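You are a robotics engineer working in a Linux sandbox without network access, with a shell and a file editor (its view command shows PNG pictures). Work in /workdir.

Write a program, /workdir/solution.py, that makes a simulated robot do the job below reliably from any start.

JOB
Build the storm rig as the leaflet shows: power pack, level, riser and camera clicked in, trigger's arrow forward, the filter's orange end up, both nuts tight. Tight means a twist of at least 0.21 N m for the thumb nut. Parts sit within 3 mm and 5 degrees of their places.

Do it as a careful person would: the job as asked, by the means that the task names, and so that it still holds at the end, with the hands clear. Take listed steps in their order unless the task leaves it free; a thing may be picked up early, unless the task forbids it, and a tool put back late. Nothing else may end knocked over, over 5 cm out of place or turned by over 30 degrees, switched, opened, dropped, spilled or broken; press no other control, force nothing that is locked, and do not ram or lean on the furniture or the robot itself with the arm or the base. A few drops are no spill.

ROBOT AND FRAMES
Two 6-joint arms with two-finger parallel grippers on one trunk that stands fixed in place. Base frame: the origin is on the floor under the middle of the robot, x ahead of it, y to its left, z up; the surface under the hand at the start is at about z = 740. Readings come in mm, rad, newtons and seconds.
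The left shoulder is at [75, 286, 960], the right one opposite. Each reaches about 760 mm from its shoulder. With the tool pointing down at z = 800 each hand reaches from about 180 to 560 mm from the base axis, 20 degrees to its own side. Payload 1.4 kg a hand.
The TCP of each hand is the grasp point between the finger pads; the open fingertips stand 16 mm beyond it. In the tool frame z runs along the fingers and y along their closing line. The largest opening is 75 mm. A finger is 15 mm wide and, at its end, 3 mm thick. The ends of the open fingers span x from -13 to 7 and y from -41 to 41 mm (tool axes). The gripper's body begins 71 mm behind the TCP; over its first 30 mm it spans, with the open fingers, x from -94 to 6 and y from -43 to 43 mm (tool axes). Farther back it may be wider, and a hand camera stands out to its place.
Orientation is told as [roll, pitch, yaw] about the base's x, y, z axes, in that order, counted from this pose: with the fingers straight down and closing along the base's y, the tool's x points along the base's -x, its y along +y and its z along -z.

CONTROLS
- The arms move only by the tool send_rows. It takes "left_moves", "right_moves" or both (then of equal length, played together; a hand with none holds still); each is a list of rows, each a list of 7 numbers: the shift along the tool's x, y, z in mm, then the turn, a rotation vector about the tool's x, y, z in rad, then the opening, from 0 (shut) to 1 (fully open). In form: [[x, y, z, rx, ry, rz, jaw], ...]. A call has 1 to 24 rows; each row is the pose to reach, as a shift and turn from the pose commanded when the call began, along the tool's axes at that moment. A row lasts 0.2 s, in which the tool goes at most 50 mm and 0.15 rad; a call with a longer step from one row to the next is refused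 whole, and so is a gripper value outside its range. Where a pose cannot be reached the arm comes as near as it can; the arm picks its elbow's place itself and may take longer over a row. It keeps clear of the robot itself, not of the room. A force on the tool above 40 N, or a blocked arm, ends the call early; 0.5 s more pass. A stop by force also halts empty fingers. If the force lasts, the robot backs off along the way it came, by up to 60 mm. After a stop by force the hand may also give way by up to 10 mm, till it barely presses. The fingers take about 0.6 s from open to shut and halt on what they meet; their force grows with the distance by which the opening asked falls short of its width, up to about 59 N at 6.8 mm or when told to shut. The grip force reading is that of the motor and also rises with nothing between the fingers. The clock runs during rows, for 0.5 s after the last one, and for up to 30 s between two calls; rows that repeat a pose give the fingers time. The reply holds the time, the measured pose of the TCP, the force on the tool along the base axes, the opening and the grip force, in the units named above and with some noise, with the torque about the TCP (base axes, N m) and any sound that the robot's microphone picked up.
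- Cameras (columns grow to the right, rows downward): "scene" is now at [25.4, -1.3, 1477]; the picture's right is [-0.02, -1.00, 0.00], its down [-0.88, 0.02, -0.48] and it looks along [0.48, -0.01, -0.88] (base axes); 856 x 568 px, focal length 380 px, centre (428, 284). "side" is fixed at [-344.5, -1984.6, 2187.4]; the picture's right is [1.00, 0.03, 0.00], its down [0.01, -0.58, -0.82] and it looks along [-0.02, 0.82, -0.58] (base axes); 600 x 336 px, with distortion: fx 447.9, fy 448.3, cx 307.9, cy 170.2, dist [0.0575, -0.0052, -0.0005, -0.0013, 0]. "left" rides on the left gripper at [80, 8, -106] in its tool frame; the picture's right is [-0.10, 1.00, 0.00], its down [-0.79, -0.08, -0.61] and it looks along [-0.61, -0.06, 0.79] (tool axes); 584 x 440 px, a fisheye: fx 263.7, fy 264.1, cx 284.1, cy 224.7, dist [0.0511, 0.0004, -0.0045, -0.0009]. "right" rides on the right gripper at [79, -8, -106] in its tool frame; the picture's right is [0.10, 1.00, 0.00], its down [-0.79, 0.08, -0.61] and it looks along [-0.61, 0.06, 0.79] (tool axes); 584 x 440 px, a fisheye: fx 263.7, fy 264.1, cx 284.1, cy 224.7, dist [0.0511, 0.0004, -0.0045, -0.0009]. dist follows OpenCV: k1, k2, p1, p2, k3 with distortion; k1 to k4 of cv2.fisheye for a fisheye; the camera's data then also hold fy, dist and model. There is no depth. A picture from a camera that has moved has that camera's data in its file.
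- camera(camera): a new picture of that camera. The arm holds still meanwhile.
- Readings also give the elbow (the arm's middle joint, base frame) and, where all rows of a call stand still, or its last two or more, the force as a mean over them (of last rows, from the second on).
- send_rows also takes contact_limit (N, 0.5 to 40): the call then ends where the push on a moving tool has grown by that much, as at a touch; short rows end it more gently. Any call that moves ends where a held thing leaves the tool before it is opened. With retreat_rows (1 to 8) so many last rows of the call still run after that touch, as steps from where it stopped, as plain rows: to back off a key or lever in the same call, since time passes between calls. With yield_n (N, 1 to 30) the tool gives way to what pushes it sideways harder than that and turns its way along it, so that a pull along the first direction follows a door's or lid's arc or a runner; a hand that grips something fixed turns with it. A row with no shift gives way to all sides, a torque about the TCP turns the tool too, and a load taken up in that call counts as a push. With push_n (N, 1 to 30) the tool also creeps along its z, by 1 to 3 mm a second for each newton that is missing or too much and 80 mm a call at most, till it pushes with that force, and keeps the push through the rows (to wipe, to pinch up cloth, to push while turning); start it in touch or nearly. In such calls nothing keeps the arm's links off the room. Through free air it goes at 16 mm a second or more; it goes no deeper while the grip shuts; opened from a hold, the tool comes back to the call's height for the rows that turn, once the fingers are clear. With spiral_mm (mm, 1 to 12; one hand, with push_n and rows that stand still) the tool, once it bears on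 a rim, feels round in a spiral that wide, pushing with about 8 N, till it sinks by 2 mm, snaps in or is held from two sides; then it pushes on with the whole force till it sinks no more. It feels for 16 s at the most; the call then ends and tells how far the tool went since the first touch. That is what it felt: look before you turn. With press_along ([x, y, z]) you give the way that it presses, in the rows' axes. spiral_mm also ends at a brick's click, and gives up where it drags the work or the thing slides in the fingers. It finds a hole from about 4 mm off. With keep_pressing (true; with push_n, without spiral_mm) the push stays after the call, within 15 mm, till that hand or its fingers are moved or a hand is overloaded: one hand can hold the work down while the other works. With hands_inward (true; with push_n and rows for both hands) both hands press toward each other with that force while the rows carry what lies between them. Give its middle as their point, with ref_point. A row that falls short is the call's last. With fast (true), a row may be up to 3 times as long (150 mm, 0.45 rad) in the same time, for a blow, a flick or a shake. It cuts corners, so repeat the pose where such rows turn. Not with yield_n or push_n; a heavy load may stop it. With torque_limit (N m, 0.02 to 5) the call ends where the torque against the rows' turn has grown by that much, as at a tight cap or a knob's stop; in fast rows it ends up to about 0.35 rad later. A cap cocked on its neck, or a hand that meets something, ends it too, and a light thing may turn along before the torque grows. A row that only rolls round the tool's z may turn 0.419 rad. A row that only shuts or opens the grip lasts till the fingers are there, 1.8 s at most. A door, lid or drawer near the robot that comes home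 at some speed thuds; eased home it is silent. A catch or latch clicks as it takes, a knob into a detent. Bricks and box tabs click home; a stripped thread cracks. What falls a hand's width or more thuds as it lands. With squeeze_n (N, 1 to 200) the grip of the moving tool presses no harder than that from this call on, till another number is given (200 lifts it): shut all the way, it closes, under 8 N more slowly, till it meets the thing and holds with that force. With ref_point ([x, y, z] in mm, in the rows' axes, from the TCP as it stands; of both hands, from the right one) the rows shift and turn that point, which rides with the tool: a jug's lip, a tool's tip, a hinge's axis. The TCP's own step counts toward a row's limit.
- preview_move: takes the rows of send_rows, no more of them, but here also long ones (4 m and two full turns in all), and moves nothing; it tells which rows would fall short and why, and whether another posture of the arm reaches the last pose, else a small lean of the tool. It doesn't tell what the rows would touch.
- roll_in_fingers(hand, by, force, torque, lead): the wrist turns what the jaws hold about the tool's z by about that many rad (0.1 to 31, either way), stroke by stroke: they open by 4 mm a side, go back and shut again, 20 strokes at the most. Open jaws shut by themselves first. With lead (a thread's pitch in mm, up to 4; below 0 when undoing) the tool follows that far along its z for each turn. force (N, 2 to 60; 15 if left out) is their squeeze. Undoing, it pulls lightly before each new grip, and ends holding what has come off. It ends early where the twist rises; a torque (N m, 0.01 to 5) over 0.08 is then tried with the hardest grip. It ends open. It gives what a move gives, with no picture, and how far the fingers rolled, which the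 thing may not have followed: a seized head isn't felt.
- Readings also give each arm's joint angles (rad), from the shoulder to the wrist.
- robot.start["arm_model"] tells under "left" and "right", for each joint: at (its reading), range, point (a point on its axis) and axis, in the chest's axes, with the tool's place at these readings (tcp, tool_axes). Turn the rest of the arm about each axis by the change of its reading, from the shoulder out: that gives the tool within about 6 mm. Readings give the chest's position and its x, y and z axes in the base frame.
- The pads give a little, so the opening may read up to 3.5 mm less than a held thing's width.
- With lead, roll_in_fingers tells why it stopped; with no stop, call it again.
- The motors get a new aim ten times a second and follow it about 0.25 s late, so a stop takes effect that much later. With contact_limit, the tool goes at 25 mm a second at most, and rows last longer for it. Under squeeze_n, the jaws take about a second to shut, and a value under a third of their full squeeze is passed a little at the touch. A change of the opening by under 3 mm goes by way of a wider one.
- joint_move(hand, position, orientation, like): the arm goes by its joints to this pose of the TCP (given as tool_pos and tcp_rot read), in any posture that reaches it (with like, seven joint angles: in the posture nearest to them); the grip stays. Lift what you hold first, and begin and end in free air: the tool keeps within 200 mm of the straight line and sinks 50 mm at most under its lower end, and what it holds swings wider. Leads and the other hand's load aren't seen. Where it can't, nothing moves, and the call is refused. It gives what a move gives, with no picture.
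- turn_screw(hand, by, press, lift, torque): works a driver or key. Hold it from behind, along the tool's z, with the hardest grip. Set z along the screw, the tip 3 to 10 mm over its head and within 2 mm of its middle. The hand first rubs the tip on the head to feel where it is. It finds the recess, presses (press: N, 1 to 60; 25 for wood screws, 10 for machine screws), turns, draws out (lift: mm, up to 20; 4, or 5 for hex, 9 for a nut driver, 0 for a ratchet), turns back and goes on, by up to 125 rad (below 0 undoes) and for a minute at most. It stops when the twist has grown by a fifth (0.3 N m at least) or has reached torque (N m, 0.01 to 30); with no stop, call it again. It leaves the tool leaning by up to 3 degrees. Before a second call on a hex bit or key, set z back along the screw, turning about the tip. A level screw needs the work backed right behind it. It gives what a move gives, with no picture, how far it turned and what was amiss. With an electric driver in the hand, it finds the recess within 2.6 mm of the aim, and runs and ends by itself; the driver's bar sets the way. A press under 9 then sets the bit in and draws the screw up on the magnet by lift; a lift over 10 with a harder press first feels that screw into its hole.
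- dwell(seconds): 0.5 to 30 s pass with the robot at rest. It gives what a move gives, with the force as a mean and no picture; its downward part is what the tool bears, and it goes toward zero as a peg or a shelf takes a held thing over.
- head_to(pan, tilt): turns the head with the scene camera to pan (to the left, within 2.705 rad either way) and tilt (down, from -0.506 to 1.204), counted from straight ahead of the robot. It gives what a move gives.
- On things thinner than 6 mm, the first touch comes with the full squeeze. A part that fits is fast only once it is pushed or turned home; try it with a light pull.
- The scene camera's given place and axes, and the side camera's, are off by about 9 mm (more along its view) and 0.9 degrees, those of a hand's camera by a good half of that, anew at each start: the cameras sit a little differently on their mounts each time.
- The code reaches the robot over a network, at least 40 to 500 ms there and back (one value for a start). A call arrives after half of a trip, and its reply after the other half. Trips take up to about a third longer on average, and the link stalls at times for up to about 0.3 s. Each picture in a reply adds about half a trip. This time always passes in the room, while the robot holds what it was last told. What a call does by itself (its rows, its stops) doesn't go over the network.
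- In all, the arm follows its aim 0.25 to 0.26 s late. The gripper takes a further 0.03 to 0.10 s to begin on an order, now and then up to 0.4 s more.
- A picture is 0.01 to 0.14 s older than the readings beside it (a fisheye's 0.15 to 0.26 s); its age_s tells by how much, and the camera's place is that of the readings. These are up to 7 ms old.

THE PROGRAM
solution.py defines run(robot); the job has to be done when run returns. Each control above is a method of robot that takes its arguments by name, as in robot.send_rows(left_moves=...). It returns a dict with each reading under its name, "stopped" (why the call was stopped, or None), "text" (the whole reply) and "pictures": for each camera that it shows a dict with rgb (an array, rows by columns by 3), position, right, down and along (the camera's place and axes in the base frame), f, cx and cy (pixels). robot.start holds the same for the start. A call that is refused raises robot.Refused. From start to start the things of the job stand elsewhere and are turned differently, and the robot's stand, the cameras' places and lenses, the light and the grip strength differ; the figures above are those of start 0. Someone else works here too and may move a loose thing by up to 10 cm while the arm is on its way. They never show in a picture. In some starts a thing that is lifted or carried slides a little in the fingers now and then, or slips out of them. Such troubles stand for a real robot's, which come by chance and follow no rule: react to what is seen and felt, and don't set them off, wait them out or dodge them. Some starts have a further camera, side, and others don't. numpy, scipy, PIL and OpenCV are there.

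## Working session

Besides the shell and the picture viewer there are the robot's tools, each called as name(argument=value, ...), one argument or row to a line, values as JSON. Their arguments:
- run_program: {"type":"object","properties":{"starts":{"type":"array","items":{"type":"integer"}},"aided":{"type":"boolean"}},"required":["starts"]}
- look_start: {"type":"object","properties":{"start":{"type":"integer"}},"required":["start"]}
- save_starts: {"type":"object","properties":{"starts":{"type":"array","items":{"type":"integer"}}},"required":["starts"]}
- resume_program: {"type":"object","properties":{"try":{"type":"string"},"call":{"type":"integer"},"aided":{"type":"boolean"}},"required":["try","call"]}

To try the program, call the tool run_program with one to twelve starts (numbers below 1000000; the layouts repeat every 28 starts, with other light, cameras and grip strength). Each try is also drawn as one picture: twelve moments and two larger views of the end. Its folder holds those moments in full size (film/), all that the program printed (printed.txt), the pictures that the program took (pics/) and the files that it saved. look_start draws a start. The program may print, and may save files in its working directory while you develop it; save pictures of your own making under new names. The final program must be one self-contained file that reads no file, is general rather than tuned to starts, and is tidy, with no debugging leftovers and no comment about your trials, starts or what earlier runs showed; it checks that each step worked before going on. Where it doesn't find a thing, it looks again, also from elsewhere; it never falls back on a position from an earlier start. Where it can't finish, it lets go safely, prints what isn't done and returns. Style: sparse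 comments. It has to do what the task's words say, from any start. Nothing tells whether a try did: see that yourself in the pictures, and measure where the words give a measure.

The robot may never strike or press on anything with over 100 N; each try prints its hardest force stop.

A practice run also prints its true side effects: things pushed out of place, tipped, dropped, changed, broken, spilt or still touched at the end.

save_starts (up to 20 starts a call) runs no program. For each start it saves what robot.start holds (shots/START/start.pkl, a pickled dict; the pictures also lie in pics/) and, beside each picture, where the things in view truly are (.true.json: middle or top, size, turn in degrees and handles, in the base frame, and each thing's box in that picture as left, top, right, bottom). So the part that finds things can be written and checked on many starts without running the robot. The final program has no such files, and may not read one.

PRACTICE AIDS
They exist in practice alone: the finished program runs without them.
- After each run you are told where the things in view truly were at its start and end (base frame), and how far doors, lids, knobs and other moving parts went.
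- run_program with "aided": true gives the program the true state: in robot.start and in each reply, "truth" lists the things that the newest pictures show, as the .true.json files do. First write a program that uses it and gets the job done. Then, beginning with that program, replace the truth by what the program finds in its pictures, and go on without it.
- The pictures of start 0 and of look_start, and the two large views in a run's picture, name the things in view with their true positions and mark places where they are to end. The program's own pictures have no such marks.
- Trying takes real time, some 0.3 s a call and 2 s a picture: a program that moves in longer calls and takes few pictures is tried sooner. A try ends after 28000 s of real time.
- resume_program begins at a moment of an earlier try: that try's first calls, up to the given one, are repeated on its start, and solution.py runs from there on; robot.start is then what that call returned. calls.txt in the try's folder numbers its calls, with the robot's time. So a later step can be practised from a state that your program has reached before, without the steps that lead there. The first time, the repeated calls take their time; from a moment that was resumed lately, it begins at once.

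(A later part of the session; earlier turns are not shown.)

```bash
cd /workdir && cat tmp/a.txt tmp/b.txt | sed 's/  */ /g; s/\[ /[/g' | sort -k3,3 -s
```

```text
0 102 came 0.53 0.55 0.56 [-0.6 -0.8 0. ] [-0.5 -1. -0.1]
2 254 came 0.57 0.57 0.57 [1.1 -0.3 -0.1] [1.2 -0.4 -0.1]
3 329 came 0.52 0.54 0.55 [1.2 1.1 0.2] [1.2 1.2 0.2]
5 284 came 0.39 0.50 0.51 [0.1 -2.5 0.1] [0.2 -2.8 0. ]
8 295 came 0.58 0.58 0.57 [0.7 0.6 -0.3] [0.7 0.6 -0.4]
8 314 came 0.52 0.53 0.55 [0.2 1. -0.3] [-0.1 1.6 -0.3]
2 335 filt 0.74 0.75 0.75 [0.2 0.2 -0.4] [0.1 0.8 -0.5]
2 360 filt 0.72 0.78 0.78 [0.8 0.1 0.1] [4.1 -0.2 2. ]
3 451 filt 0.88 0.87 0.87 [-0.6 -0.2 -0.1] [-0.8 -1.2 -1.1]
3 480 filt 0.73 0.68 0.73 [-0.1 -0. 0. ] [-1.6 -2.5 8. ]
8 409 filt 0.83 0.84 0.86 [0.1 -0.1 -0.1] [4.5 -6.5 -1.9]
8 435 filt 0.88 0.89 0.86 [0.1 -0.1 0.1] [0.1 -4.1 5.3]
2 307 hold 0.65 0.65 0.65 [1. -0.5 -0. ] [1.1 -0.8 -0.1]
3 418 hold 0.55 0.54 0.55 [0.8 -0.5 0.3] [1.1 -1.3 0.1]
8 376 hold 0.71 0.76 0.74 [-0.1 -1.1 0.1] [-0. -1.5 0.1]
0 74 leve 0.60 0.62 0.61 [-1.7 -0.8 1.4] [-1.8 -0.8 2. ]
2 70 leve 0.56 0.56 0.62 [-0.7 0.9 1.5] [-1.3 1.6 2.6]
4 91 leve 0.50 0.53 0.56 [-1.2 -0.6 1.6] [-1.2 -0.8 2.6]
3 96 leve 0.60 0.60 0.60 [-1.8 0.8 0.9] [-2.4 1.5 1.5]
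5 53 leve 0.57 0.57 0.59 [-1.3 -0.6 1.2] [-1.5 -0.6 2.3]
8 53 leve 0.54 0.56 0.56 [-1.4 0. 1.2] [-1.6 -0.1 2.9]
0 57 nut 0.65 0.65 0.65 [1.7 -1.7 0.6] [2.1 -2.6 1.1]
2 54 nut 0.76 0.75 0.75 [0.2 -0.4 -0.4] [0.3 -0.4 -0.6]
2 485 nut 0.63 0.64 0.64 [0.9 2.3 0.5] [0.6 2.8 0.5]
2 620 nut 0.60 0.61 0.61 [-1. 0.3 0.4] [-1.1 0.4 0.7]
4 38 nut 0.72 0.72 0.72 [-0.6 -0.8 0.3] [-0.5 -1.2 1.1]
3 78 nut 0.56 0.57 0.59 [0.6 0.1 -0.2] [0.7 0.3 -1.1]
3 705 nut 0.62 0.62 0.60 [0.6 1. 0.5] [0.6 0.9 1. ]
3 837 nut 0.61 0.61 0.61 [-0.2 -0.4 -0.5] [-0.2 -0.3 -0.9]
5 89 nut 0.63 0.64 0.63 [-0.8 -1.3 0.1] [-0.6 -1.9 1.1]
8 38 nut 0.32 0.33 0.33 [-0.1 -0.4 -1.1] [0.8 -0.2 -5. ]
0 119 pack 0.83 0.79 0.78 [0.8 -0.4 0.5] [0.8 -0.4 0.5]
0 133 pack 0.69 0.69 0.73 [-0. 0.7 -0.7] [0.8 0.9 -2.5]
2 100 pack 0.53 0.66 0.66 [0.3 -0. -0.3] [0.4 0.1 -0. ]
4 146 pack 0.53 0.82 0.82 [-3.5 0.1 5.8] [-3.5 0.1 5.9]
4 178 pack 0.22 0.47 0.48 [3.2 3.6 -0.2] [4. 3.8 -1.5]
4 238 pack 0.33 0.35 0.37 [0.4 1.6 0.2] [-3.6 -1.4 9.5]
3 122 pack 0.62 0.64 0.65 [0.4 -0.5 0.1] [0.4 -0.4 0. ]
3 141 pack 0.76 0.77 0.77 [-1.1 1.2 -0.7] [-1.1 1.3 -0.8]
5 105 pack 0.69 0.68 0.69 [-0.4 0.1 -1.7] [-0. 0.2 -2.6]
5 157 pack 0.59 0.63 0.65 [1.1 0. -0.4] [1.8 0.3 -2.1]
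8 132 pack 0.56 0.67 0.66 [0.1 0.5 0. ] [0. 0.7 -0.1]
8 149 pack 0.37 0.56 0.62 [-0. 4.3 -0.4] [3.7 8.4 2.9]
2 393 post 0.52 0.55 0.55 [0.8 1.8 -0.3] [-4.3 5.5 3. ]
2 420 post 0.79 0.80 0.83 [1.8 -1.2 -0.2] [4.9 0.7 -1.3]
3 512 post 0.73 0.73 0.71 [0.6 -0.4 0.3] [-0.4 1.3 2.6]
3 543 post 0.71 0.67 0.42 [2.6 -0.4 0.9] [3.6 1.1 11.1]
3 633 post 0.76 0.76 0.49 [1.4 -0.9 -0.1] [3.4 6.5 14.9]
8 466 post 0.79 0.78 0.78 [-0.4 0.3 -0.2] [-0.7 0.6 0.2]
2 225 rise 0.69 0.71 0.71 [-0.1 -0.5 -0.8] [-0.1 -0.5 -0.9]
3 299 rise 0.52 0.60 0.61 [0.3 1.6 -2.6] [0.3 1.8 -2.9]
5 252 rise 0.57 0.59 0.61 [-0.3 -0.4 -0.8] [-0.3 -0.4 -1. ]
8 251 rise 0.65 0.67 0.68 [-0.6 -0.5 -0.8] [-0.6 -0.5 -0.8]
8 269 rise 0.55 0.66 0.67 [0.6 1.2 -2.4] [0.6 1.4 -2.8]
2 450 roof 0.24 0.48 0.31 [2. 1.7 -1.1] [7.1 -10.1 0.8]
3 39 roof 0.82 0.82 0.82 [-1.2 0.6 -0. ] [-1.2 0.7 -0. ]
3 664 roof 0.74 0.79 0.79 [2.3 1.2 0.4] [2.4 1.1 0.4]
2 282 trig 0.19 0.64 0.64 [0.4 5.1 -0.1] [0.1 5.6 -0.2]
3 361 trig 0.36 0.71 0.71 [0.7 -1.9 -0.5] [0.8 -2. -0.5]
3 375 trig 0.64 0.62 0.65 [0.4 -0.7 0.7] [0.4 -0.9 0.9]
5 319 trig 0.13 0.19 0.63 [-0.7 1. 0.2] [-0.5 11.9 -2. ]
8 112 trig 0.61 0.62 0.66 [0.4 -0.9 0.6] [0.5 -1. 0.7]
8 346 trig 0.64 0.63 0.62 [0.2 -0. 0.7] [0.2 -0.1 0.9]
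0 168 weig 0.58 0.63 0.61 [-1. 0.4 -0.2] [-1.4 1.1 -0.5]
0 201 weig 0.83 0.81 0.81 [0.5 -0.8 0.5] [0.6 -1.1 0.6]
0 241 weig 0.77 0.79 0.84 [-0.1 1.3 -0. ] [-1. 3.3 -1.3]
2 131 weig 0.63 0.75 0.77 [-1.3 1.7 -1.2] [-1.8 2.5 -1.7]
2 186 weig 0.58 0.58 0.58 [-0. 0.6 -0.1] [-0.2 0.9 -0.3]
3 173 weig 0.71 0.73 0.73 [1.3 2.8 -0.8] [1.2 3.2 -1.2]
3 250 weig 0.65 0.76 0.76 [0.8 2.2 1. ] [0.7 2.4 1. ]
3 267 weig 0.67 0.72 0.72 [0.4 0.6 -1.5] [0.3 0.8 -1.9]
5 189 weig 0.46 0.69 0.70 [-1.2 1.9 -2.1] [-2.1 3.5 -2.7]
5 227 weig 0.60 0.64 0.65 [1.6 0.4 -1.1] [1.7 0.3 -1.2]
8 184 weig 0.68 0.72 0.73 [-1.4 -0.3 -1.1] [-1.5 -0.2 -1.4]
8 220 weig 0.69 0.79 0.80 [-1.2 1.1 -1.4] [-1.8 2. -1.8]
```

```bash
cd /workdir && wc -l src/*
```

```text
   110 src/a_geo.py
   185 src/b_shape.py
   150 src/c_parts.py
   278 src/d_view.py
   119 src/e_arm.py
   139 src/f_belief.py
   376 src/g_plan.py
   297 src/h_eyes.py
   124 src/i_hands.py
   297 src/j_skills.py
   270 src/k_job.py
  2345 total
```

```bash
cd /workdir && cat src/a_geo.py src/b_shape.py src/c_parts.py
```

```text
"""Builds the storm rig with two arms, guided by the head camera and the hand cameras.

Lengths are in mm, angles in rad, poses are 4x4 matrices.
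"""
import itertools
import re
from collections import Counter, namedtuple
from dataclasses import dataclass, replace
from functools import lru_cache

import cv2
import numpy as np
from scipy.linalg import block_diag
from scipy.sparse.csgraph import dijkstra
from scipy.spatial.transform import Rotation

TABLE = 740.0
EX, EY, EZ = np.eye(3)
PI = np.pi


class Setback(Exception):
    """A step did not go as planned; the scene has to be looked at anew."""


class NoWay(Setback):
    """An arm finds no free way; it has not moved."""


# ---------------------------------------------------------------- geometry

def norm(v):
    return np.linalg.norm(v, axis=-1)


def unit(v):
    return v / (norm(v)[..., None] + 1e-12)


def pose(p=(0, 0, 0), R=np.eye(3)):
    T = np.zeros(np.broadcast_shapes(np.shape(p)[:-1], np.shape(R)[:-2]) + (4, 4))
    T[..., :3, :3], T[..., :3, 3], T[..., 3, 3] = R, p, 1
    return T


def spin(axis, angle):
    i, j = (axis + 1) % 3, (axis + 2) % 3
    T = np.tile(np.eye(4), np.shape(angle) + (1, 1))
    T[..., i, i] = T[..., j, j] = np.cos(angle)
    T[..., j, i], T[..., i, j] = np.sin(angle), -np.sin(angle)
    return T


def inv(T):
    R = np.swapaxes(T[..., :3, :3], -1, -2)
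    return pose(-(R @ T[..., :3, 3:])[..., 0], R)


def apply(T, X):
    X = np.asarray(X, float)
    return X @ np.swapaxes(T[..., :3, :3], -1, -2) + (T[..., :3, 3] if X.ndim == 1 else T[..., None, :3, 3])


def twist(v):
    v = np.asarray(v, float)
    return pose(v[..., :3], Rotation.from_rotvec(v[..., 3:].copy()).as_matrix())


def untwist(T):
    return np.concatenate([T[..., :3, 3], Rotation.from_matrix(T[..., :3, :3]).as_rotvec()], -1)


def adjoint(T):
    R = T[:3, :3]
    return np.block([[R, np.cross(T[:3, 3], R.T).T], [np.zeros((3, 3)), R]])


def raised(T, height):
    return pose(np.multiply.outer(height, EZ)) @ T


def standing(x, y, yaw, z=TABLE):
    return pose(np.stack(np.broadcast_arrays(x, y, z), -1)) @ spin(2, yaw)


def yaw_of(T):
    return np.arctan2(T[..., 1, 0] - T[..., 0, 1], T[..., 0, 0] + T[..., 1, 1])


def lean_of(T):
    return np.arccos(np.clip(T[..., 2, 2], -1, 1))


def wrap(a, period=2 * PI):
    return (a + period / 2) % period - period / 2


def gap(A, B):
    v = untwist(inv(A) @ B)
    return norm(v[..., :3]), norm(v[..., 3:])


def line(A, B, steps):
    return A @ twist(np.outer(np.arange(1, steps + 1) / steps, untwist(inv(A) @ B)))


def grid(*axes):
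    return np.stack(np.meshgrid(*axes, indexing='ij'), -1).reshape(-1, len(axes))


# ---------------------------------------------------------------- shapes

FACES = ((0, 3, 2, 1), (4, 5, 6, 7), (0, 1, 5, 4), (1, 2, 6, 5), (2, 3, 7, 6), (3, 0, 4, 7))


def prism(colour, low, high, fillet=0.0):
    return dict(colour=colour, corners=np.array([*low, *high], float), fillet=fillet)


def box(colour, x, y, z, fillet=0.0, top=None):
    """A span is (from, to), or one number for a width about zero. `top` tapers the box."""
    def ring(x, y, z):
        (x0, x1), (y0, y1) = [sorted(s) if isinstance(s, tuple) else (-s / 2, s / 2) for s in (x, y)]
        return [(x0, y0, z), (x1, y0, z), (x1, y1, z), (x0, y1, z)]
    return prism(colour, ring(x, y, z[0]), ring(*(top or (x, y)), z[1]), fillet)


def rod(colour, diameter, at, span, axis=2, fillet=0.0, bore=0.0):
    centre = np.insert(np.array(at, float), axis, 0)
    return dict(colour=colour, radius=diameter / 2, centre=centre, span=span, axis=axis, fillet=fillet, bore=bore / 2)


def frame(colour, at, inside, outside, z):
    (x, y), (a, b), (c, d) = at, np.divide(inside, 2), np.divide(outside, 2)
    return [box(colour, (x - c, x - a), (y - d, y + d), z), box(colour, (x + a, x + c), (y - d, y + d), z),
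            box(colour, (x - a, x + a), (y - d, y - b), z), box(colour, (x - a, x + a), (y + b, y + d), z)]


def prism_planes(corners):
    quads = corners[np.array(FACES)]
    normals = unit(np.cross(quads[:, 2] - quads[:, 0], quads[:, 3] - quads[:, 1]))
    return normals, (normals * quads.mean(1)).sum(1)


def prism_edges(solid, step):
    corners, r = solid['corners'], solid['fillet']
    normals, _ = prism_planes(corners)
    for f, g in itertools.combinations(range(6), 2):
        shared = sorted(set(FACES[f]) & set(FACES[g]))
        if len(shared) < 2:
            continue
        a, b = corners[shared]
        length = norm(b - a)
        if length > 2 * r + 2.5:
            s = np.arange(r + 1, length - r - 1, step)
            s += (length - r - 1 - s[-1]) / 2
            along, n1, n2 = (b - a) / length, normals[f], normals[g]
            P = a + s[:, None] * along - r * (n1 + n2) / (1 + n1 @ n2)
            yield P, along, n1, n2, r


def rod_edges(solid, step):
    k, r, (lo, hi) = solid['axis'], solid['fillet'], solid['span']
    axis, u, v = np.roll(np.eye(3), -k, 0)
    for radius, out, r in ((solid['radius'], 1, r), (solid['bore'], -1, 0)):
        if radius:
            a = np.linspace(0, 2 * PI, max(12, int(6.3 * radius / step)), endpoint=False)[:, None]
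            radial = np.cos(a) * u + np.sin(a) * v
            for end, s in ((lo, -1), (hi, 1)):
                P = solid['centre'] + (radius - r) * radial + (end - s * r) * axis
                yield P, np.cross(axis, radial), out * radial, s * axis, r
    s = np.arange(lo + 1 + solid['fillet'], hi - 1 - solid['fillet'], step)
    for side in (axis, -axis):
        yield solid['centre'] + s[:, None] * axis, side, np.zeros(3), np.zeros(3), solid['radius']


def block_of(solid):
    """A solid as an obstacle: its frame, half sizes, and the radius of its corners about that frame's z."""
    if 'corners' in solid:
        lo, hi = solid['corners'].min(0), solid['corners'].max(0)
        return pose((lo + hi) / 2), (hi - lo) / 2, 0.0
    axes, r, (lo, hi) = np.roll(np.eye(3), -solid['axis'] - 1, 0).T, solid['radius'], solid['span']
    return pose(solid['centre'] + axes[:, 2] * (lo + hi) / 2, axes), np.array([r, r, (hi - lo) / 2]), r


class Shape:
    """A union of coloured prisms and rods, with sample points along its edges."""

    def __init__(self, solids, step=2.0):
        prisms = [s for s in solids if 'corners' in s]
        self.rods = [s for s in solids if 'radius' in s]
        self.solids = prisms + self.rods
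        planes = [prism_planes(s['corners']) for s in prisms]
        self.normals = np.array([p[0] for p in planes]).reshape(-1, 6, 3)
        self.offsets = np.array([p[1] for p in planes]).reshape(-1, 6)
        self.colours = np.array([s['colour'] for s in self.solids], float)
        rows = []
        for s in self.solids:
            for P, *rest in (prism_edges if 'corners' in s else rod_edges)(s, step):
                rows.append(np.hstack([P, *(np.broadcast_to(c, P.shape) for c in rest[:3]), np.full((len(P), 1), rest[3])]))
        self.edges = np.vstack(rows)
        frames, self.halves, self.radii = (np.array(x) for x in zip(*map(block_of, self.solids)))
        self.to_blocks = inv(frames)
        self.skin = self.cover(frames)
        self.lo, self.hi = self.skin.min(0), self.skin.max(0)
        self.middle = (self.lo + self.hi) / 2
        self.reach = norm(self.hi - self.lo) / 2 + 1

    def cover(self, frames, step=13):
        points = []
        for T, half, r in zip(frames, self.halves, self.radii):
            P = grid(*(np.linspace(-h, h, int(2 * h / step) + 2 + (r > 0)) for h in half))
            P = P[(np.abs(P) > half - 1e-6).any(1)]
            if r:
                P[:, :2] *= r / np.maximum(norm(P[:, :2]), r)[:, None]
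            points.append(apply(T, P))
        points = np.vstack(points)
        points = points[self.distance(points) > -0.6]
        return points[np.unique(np.round(points / 5), axis=0, return_index=True)[1]]

    def distance(self, X):
        """Signed distance from points (n, 3) to the solids' bounding blocks."""
        d = np.abs(apply(self.to_blocks, X)) - self.halves[:, None]
        r = self.radii[:, None]
        a, b = d[..., 0] + r, d[..., 1] + r
        flat = np.hypot(np.maximum(a, 0), np.maximum(b, 0)) + np.minimum(np.maximum(a, b), 0) - r
        up = d[..., 2]
        return (np.hypot(np.maximum(flat, 0), np.maximum(up, 0)) + np.minimum(np.maximum(flat, up), 0)).min(0)

    def cast(self, eye, dirs, shrink=0.0):
        """Distance, solid and surface normal where each ray from `eye` first hits."""
        best, which, normal = np.full(len(dirs), np.inf), np.zeros(len(dirs), int), np.zeros((len(dirs), 3))
        to_middle = self.middle - eye
        near = to_middle @ to_middle - np.maximum(dirs @ to_middle, 0) ** 2 < self.reach ** 2
        near |= norm(to_middle) < self.reach
        if not near.any():
            return best, which, normal
        D = dirs[near]
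        rows = np.arange(len(D))
        hits, normals = [], []
        if len(self.normals):
            rate = (D @ self.normals.reshape(-1, 3).T).reshape(len(D), -1, 6)
            t = (self.offsets - shrink - self.normals @ eye) / np.where(np.abs(rate) < 1e-9, 1e-9, rate)
            enter = np.where(rate <= -1e-9, t, -np.inf)
            first, last = enter.max(2), np.where(rate > -1e-9, t, np.inf).min(2)
            first = np.where((first < last) & (first > 0), first, np.inf)
            s = first.argmin(1)
            hits.append((first[rows, s], s))
            normals.append(self.normals[s, enter[rows, s].argmax(1)])
        for i, s in enumerate(self.rods, len(self.normals)):
            t, n = self.cast_rod(s, eye, D, shrink)
            hits.append((t, np.full(len(D), i)))
            normals.append(n)
        hits = np.array(hits)
        k = hits[:, 0].argmin(0)
        best[near], which[near], normal[near] = hits[k, 0, rows], hits[k, 1, rows], np.array(normals)[k, rows]
        return best, which, normal

    @staticmethod
    def cast_rod(s, eye, D, shrink):
        k = s['axis']
        flat = 1 - np.eye(3)[k]
        o, d = (eye - s['centre']) * flat, D * flat
        a, b = (d * d).sum(1) + 1e-12, d @ o

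        def wall(radius):
            root = np.sqrt(np.maximum(b * b - a * (o @ o - radius ** 2), 0))
            return (-b - root) / a, (-b + root) / a
        rate = np.where(np.abs(D[:, k]) < 1e-9, 1e-9, D[:, k])
        caps = (np.array([s['span'][0] + shrink, s['span'][1] - shrink])[:, None] - eye[k]) / rate
        t0, t1 = wall(s['radius'] - shrink)
        first, last = np.maximum(t0, caps.min(0)), np.minimum(t1, caps.max(0))
        side = np.where(t0 > caps.min(0), 1.0, 0.0)
        if s['bore']:
            h0, h1 = wall(s['bore'] + shrink)
            inside = (first > h0) & (first < h1)
            first, side = np.where(inside, h1, first), np.where(inside, -1.0, side)
        normal = np.where(side[:, None] != 0, side[:, None] * unit(o + first[:, None] * d),
                          -np.sign(rate)[:, None] * np.eye(3)[k])
        return np.where((first < last) & (first > 0), first, np.inf), normal

    def outline(self, eye):
        """The edge points as seen from `eye`: place, tangent, rounding, and whether each can show."""
        E = self.edges
        P, T, n1, n2, r = E[:, :3], E[:, 3:6], E[:, 6:9], E[:, 9:12], E[:, 12]
        view = unit(eye - P)
        f1, f2 = (n1 * view).sum(1), (n2 * view).sum(1)
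        across = unit(np.cross(T, view))
        across *= np.where(((n1 + n2) * across).sum(1) < 0, -1, 1)[:, None]
        contour = f1 * f2 <= 0
        keep = contour | ((f1 > 0) & (r < 1.2))
        P = P + r[:, None] * np.where(contour[:, None], across, unit(n1 + n2))
        return P, T, np.where(n1.any(1), r, 0), keep


# ---------------------------------------------------------------- the kit

# Colours of level faces against the table's, and how bright upright faces are against level ones.
BLACK, SHINY_BLACK, HOLE = (0.26, 0.26, 0.26, 0.62), (0.3, 0.26, 0.18, 0.6), (0.13, 0.12, 0.12, 1)
GREY, SCREEN, SLATE = (0.5, 0.51, 0.53, 0.62), (0.5, 0.52, 0.52, 0.62), (0.55, 0.64, 0.7, 0.7)
SILVER, BRASSY, STEEL = (0.88, 0.87, 0.85, 0.77), (1.0, 0.9, 0.6, 0.7), (0.72, 0.71, 0.71, 1)
WHITE, PAPER, CLEAR = (1.1, 1.09, 1.05, 0.85), (1.25, 1.22, 1.18, 1), (0.85, 0.82, 0.78, 1)
YELLOW, ORANGE, AMBER = (1.13, 0.91, 0.3, 0.65), (1.25, 0.66, 0.34, 0.56), (0.66, 0.3, 0.14, 1)
RED, DARK_RED, LIME = (1.0, 0.36, 0.33, 0.6), (0.29, 0.05, 0.04, 1), (1.1, 1.22, 0.48, 0.7)
GREEN, BLUE, MIRROR = (0.46, 0.82, 0.55, 0.6), (0.35, 0.54, 0.79, 0.61), (0.88, 0.88, 0.88, 0.93)
ALONG_Y, ALONG_X = (0, PI), (PI / 2, -PI / 2)
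TILTS = np.radians([-25, -12, 0, 10, 20, 30, 38, 44, 50, 60, 70, 80])


@dataclass(eq=False)
class Grip:
    """The tool's pose in a part's frame. Only a fine grip serves to put the part into its seat."""
    T: np.ndarray
    width: float
    fine: bool
    cost: float


def grip(point, closings, width, cost=0.0, tilts=TILTS):
    """Ways to take a part with the fingertips at `point`. A cost of 3 or more means: for shifting it only."""
    closing, tilt = grid(closings, tilts).T
    T = pose(point) @ spin(2, closing) @ spin(0, PI) @ spin(2, PI) @ spin(1, -tilt) @ pose((0, 0, -8))
    return [Grip(t, width, cost < 3, cost + a * a * (1 if a > 0 else 3)) for t, a in zip(T, tilt)]


def shows_foot(grip):
    x, _, z = inv(grip.T)[:3, 3] - (80, 0, -106)
    return x < 0.04 * z


class Kind:
    """A sort of thing. Its grips are given but for its symmetry.

    turns: how many turns about z leave it the same (0: round); entry: where it begins to enter its seat;
    lift: how high it comes free; drop: how far over its seat the fingers have to leave it;
    top: where fingertips can press it home; clicks: whether it has to click in.
    """

    def __init__(self, name, solids, turns=1, grips=(), entry=0.0, lift=10.0, drop=0.0, mass=0.05, top=None,
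                 clicks=False):
        self.name, self.shape, self.mass, self.top, self.clicks = name, Shape(solids), mass, top, clicks
        self.grips = [replace(g, cost=g.cost + 2 * (not shows_foot(g))) for g in grips]
        self.lift, self.drop = lift, drop
        self.entry = entry * EZ if np.isscalar(entry) else np.array(entry, float)
        self.round, self.period = not turns, 2 * PI / (turns or 24)
        self.twins = spin(2, np.arange(turns or 24) * self.period)


def plate_solids():
    solids = [box(YELLOW, 250, 170, (4, 9)), rod(SHINY_BLACK, 26, (88, -64), (9, 16), bore=18.7)]
    for s in (-1, 1):
        solids += frame(SHINY_BLACK, (97 * s, -20), (17, 17), (23.6, 23.6), (9, 41))
        solids.append(rod(BRASSY, 8, (92 * s, 52), (9, 34.5), fillet=1.3))
    return (solids + frame(SHINY_BLACK, (0, 58), (73, 41), (77.4, 44.8), (9, 21.8))
            + frame(SHINY_BLACK, (0, -8), (37.4, 47.4), (44.8, 54.8), (9, 22.7)))


def camera_solids():
    return [box(BLACK, 123, (10, 51.5), (8.8, 62.4), 2), box(SILVER, 123, (10, 51.5), (62.4, 78), 1.5),
            rod(BLACK, 58.8, (0, 42), (-50, 8), 1), rod(SILVER, 58.8, (0, 42), (8, 10), 1),
            box(BLACK, 70, (-52, -50), (8, 78)), box(BLACK, (-61.1, -37.9), (-5.7, 14), (11.7, 62.8), 5),
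            rod(BLACK, 20, (39.9, 31.8), (78, 83.5)), rod(BLACK, 18, (-32, 33.7), (78, 83.5)),
            rod(RED, 8.8, (-51, 21.7), (78, 81)), box(SILVER, 38, (11, 50.5), (78, 90), top=(30, (18.8, 51.5))),
            box(SILVER, (6, 12), (22.8, 46.6), (90, 96.8)), box(SILVER, (-12, -6), (22.8, 46.6), (90, 96.8)),
            box(SCREEN, (-42.3, 35.2), (50.5, 51.8), (13.9, 58.3)), box(BLACK, 21.8, (48.5, 52), (70.1, 85.7)),
            box(BLACK, 36.5, (-9.7, 44), (0, 8))]


def holder_solids():
    solids = [box(GREY, 84, (3.6, 11.5), (77, 83)), box(PAPER, 24.2, (5, 10.2), (82, 83.1)),
              box(GREY, 82, (-11.4, 3.2), (0, 3.3))]
    for s in (-1, 1):
        solids.append(box(GREY, (38.4 * s, 42 * s), (-11.4, 11.5), (0, 82)))
        solids += [box(GREY, (x * s, 42 * s), y, (0, 82))
                   for x, y in ((31.1, (8.8, 11.5)), (32.1, (3.6, 6.2)), (32.1, (-5.6, 0.4)), (32.1, (-11.4, -8.6)))]
    return solids


ARROW = [[(-0.05, -15, z), (0.05, -15, z), (6.1, -4.9, z), (-6.1, -4.9, z)] for z in (29, 30.1)]
POST_SOLIDS = [box(STEEL, 16, 16, (0, 186)), rod(SILVER, 8, (0, 0), (186, 204), fillet=1)]

PLATE = Kind('ground plate', plate_solids(), 1,
             grip((0, -8, 20), ALONG_X, 44.8, 3) + grip((0, -8, 20), ALONG_Y, 54.8, 3), lift=0, mass=1.1)
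LEVEL = Kind('bubble level', [rod(MIRROR, 25, (0, 0), (7, 18.8), fillet=1), rod(MIRROR, 17.5, (0, 0), (0, 7)),
                              rod(LIME, 21, (0, 0), (18, 18.9))], 0,
             grip((0, 0, 19), [0], 25), entry=7, top=(0, 0, 19), clicks=True)
PACK = Kind('power pack', [box(BLACK, 70.6, 38.4, (1.5, 40), 2), box(BLACK, 71, 39, (0, 1.5)),
                           box(GREEN, 66.6, (-14.3, -8.2), (39, 40.1))], 2,
            grip((0, 0, 30), [0], 38.4) + grip((22, 0, 32), ALONG_Y, 38.4, 3) + grip((0, 0, 32), [PI / 2], 70.6, 4),
            entry=13, mass=0.2, top=(0, 0, 40), clicks=True)
WEIGHT = Kind('round weight', [rod(GREY, 50, (0, 0), (0, 16), fillet=1, bore=10.5),
                               rod(HOLE, 10.5, (0, 0), (0, 15))], 0,
              grip((0, 0, 11.5), [0], 50) + grip((-4, 0, 14), [0], 50, 3, TILTS[4:9]), entry=25.5, mass=0.25,
              top=(0, 0, 16))
RISER = Kind('camera riser', [box(BLUE, 36.3, 46.3, (0, 39.7)), box(BLUE, 48.1, 66, (39.7, 45)),
                              *frame(BLUE, (0, 0), (38.1, 56.3), (48.1, 66), (45, 52)),
                              box(RED, (23, 28), 28, (40.4, 48.5), 0.8)], 1,
             grip((0, 0, 46), ALONG_Y, 66) + [g for s in (-1, 1) for g in grip((14 * s, 0, 47), ALONG_Y, 66, 3)
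                                              + grip((0, 26 * s, 47), [-s * PI / 2], 48.1, 3)],
             entry=13.7, top=(0, 0, 45), clicks=True)
CAMERA = Kind('silver camera', camera_solids(), 1,
              grip((32, 30.7, 66), ALONG_Y, 41.5) + grip((40, 30.7, 64), ALONG_Y, 41.5, 0.5)
              + grip((0, -20, 44), ALONG_X, 58.8, 3) + grip((-28, 30.7, 73), ALONG_Y, 41.5, 3.5), entry=7,
              mass=0.5, top=(0, 30, 96.8), clicks=True)
TRIGGER = Kind('lightning trigger', [box(ORANGE, 34, (-19.7, 22.5), (6, 30), 2.5), prism(BLACK, *ARROW),
                                     rod(BLACK, 13, (0, 18), (-22.4, -19), 1), box(BLACK, 18, (-7.5, 10.5), (0, 2)),
                                     box(BLACK, 10, (-5, 8), (2, 6))], 1,
               grip((0, 1.4, 20), ALONG_X, 34) + grip((0, 0, 21), ALONG_Y, 45, 3), entry=(0, 22, 0))
HOLDER = Kind('filter holder', holder_solids(), 1,
              grip((0, 7.5, 82), ALONG_Y, 8) + [g for s in (-1, 1) for g in grip((38 * s, 0, 66), ALONG_Y, 23, 3)
                                                + grip((36.6 * s, 0, 62), ALONG_X, 11, 3.5)], entry=75)
DARK_FILTER = Kind('square dark filter', [box(BLACK, 75, 2, (0, 75))], 2,
                   [g for x in (0, -20, 20) for g in grip((x, 0, 71), [0], 2, abs(x) / 20)], entry=79.7, lift=24,
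                   drop=22)
TALL_FILTER = Kind('tall graduated filter',
                   [box(colour, 75, 2, z) for colour, z in
                    zip(np.linspace(CLEAR, AMBER, 6), itertools.pairwise((0, 42, 47, 52, 57, 63, 100)))], 2,
                   [g for x in (0, -20, 20) for g in grip((x, 0, 94), [0], 2, abs(x) / 20)], entry=79.7, lift=24)
FILTERS = DARK_FILTER, TALL_FILTER
POST = Kind('roof post', POST_SOLIDS, 4,
            [g for z in (172, 140, 110) for g in grip((0, 0, z), [0], 16, (172 - z) / 200)],
            entry=32, lift=34)
ROOF = Kind('rain roof', [box(SLATE, 230, 160, (0, 3)), box(BLACK, 69, 13.6, (3, 24), 1.5)]
            + [rod(SILVER, 8.5, (97 * s, 0), (2.5, 3.1)) for s in (-1, 1)], 2,
            grip((0, 0, 15), [0], 13.6) + grip((0, 0, 16), [PI / 2], 69, 2), entry=18)
NUT = Kind('thumb nut', [rod(RED, 30, (0, 0), (4.5, 14), fillet=0.7, bore=8.4), rod(RED, 16, (0, 0), (0, 4.5)),
                         rod(DARK_RED, 8.4, (0, 0), (4.5, 13.7))], 0,
           grip((0, 0, 11), [0], 30, 0, [0]) + grip((0, 0, 11.5), [0], 30, 3), entry=15, drop=6)
FILTER_STAND = Kind('filter stand', [box(WHITE, 111, 64, (0, 5))]
                    + [box(WHITE, 82.8, (17 * s, 24 * s), (5, 21)) for s in (-1, 1)], 2)
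POST_STAND = Kind('post stand', [box(WHITE, 115, 37, (0, 5))]
                  + [box(WHITE, (22.6 * s, 47.4 * s), 24.8, (5, 30)) for s in (-1, 1)], 2)
LEAFLET = Kind('leaflet', [prism(PAPER, *[[(x, y + d, z) for x, d in ((-210, 0), (210, 0), (210, 3), (-210, 3))]
                                          for y, z in ((0, 0), (148, 257))])])
SHELF = Shape([box(GREY, (-200, 159), 860, (793, 856))], 50)

# The leaflet's order: part, the step that it sits on (None: the plate), and its place there.
STEPS = [(LEVEL, None, (88, -64, 9)), (PACK, None, (0, 58, 9)),
         (WEIGHT, None, (-92, 52, 9)), (WEIGHT, None, (92, 52, 9)),
         (RISER, None, (0, -8, 9)), (CAMERA, 4, (0, -17.2, 45)), (TRIGGER, 5, (0, 34, 92)),
         (HOLDER, 5, (0, -58.2, 3)), (DARK_FILTER, 7, (0, 1.9, 3.3)), (TALL_FILTER, 7, (0, -7.1, 3.3)),
         (POST, None, (97, -20, 9)), (POST, None, (-97, -20, 9)), (ROOF, None, (0, -20, 195)),
         (NUT, 12, (97, 0, 3)), (NUT, 12, (-97, 0, 3))]
```

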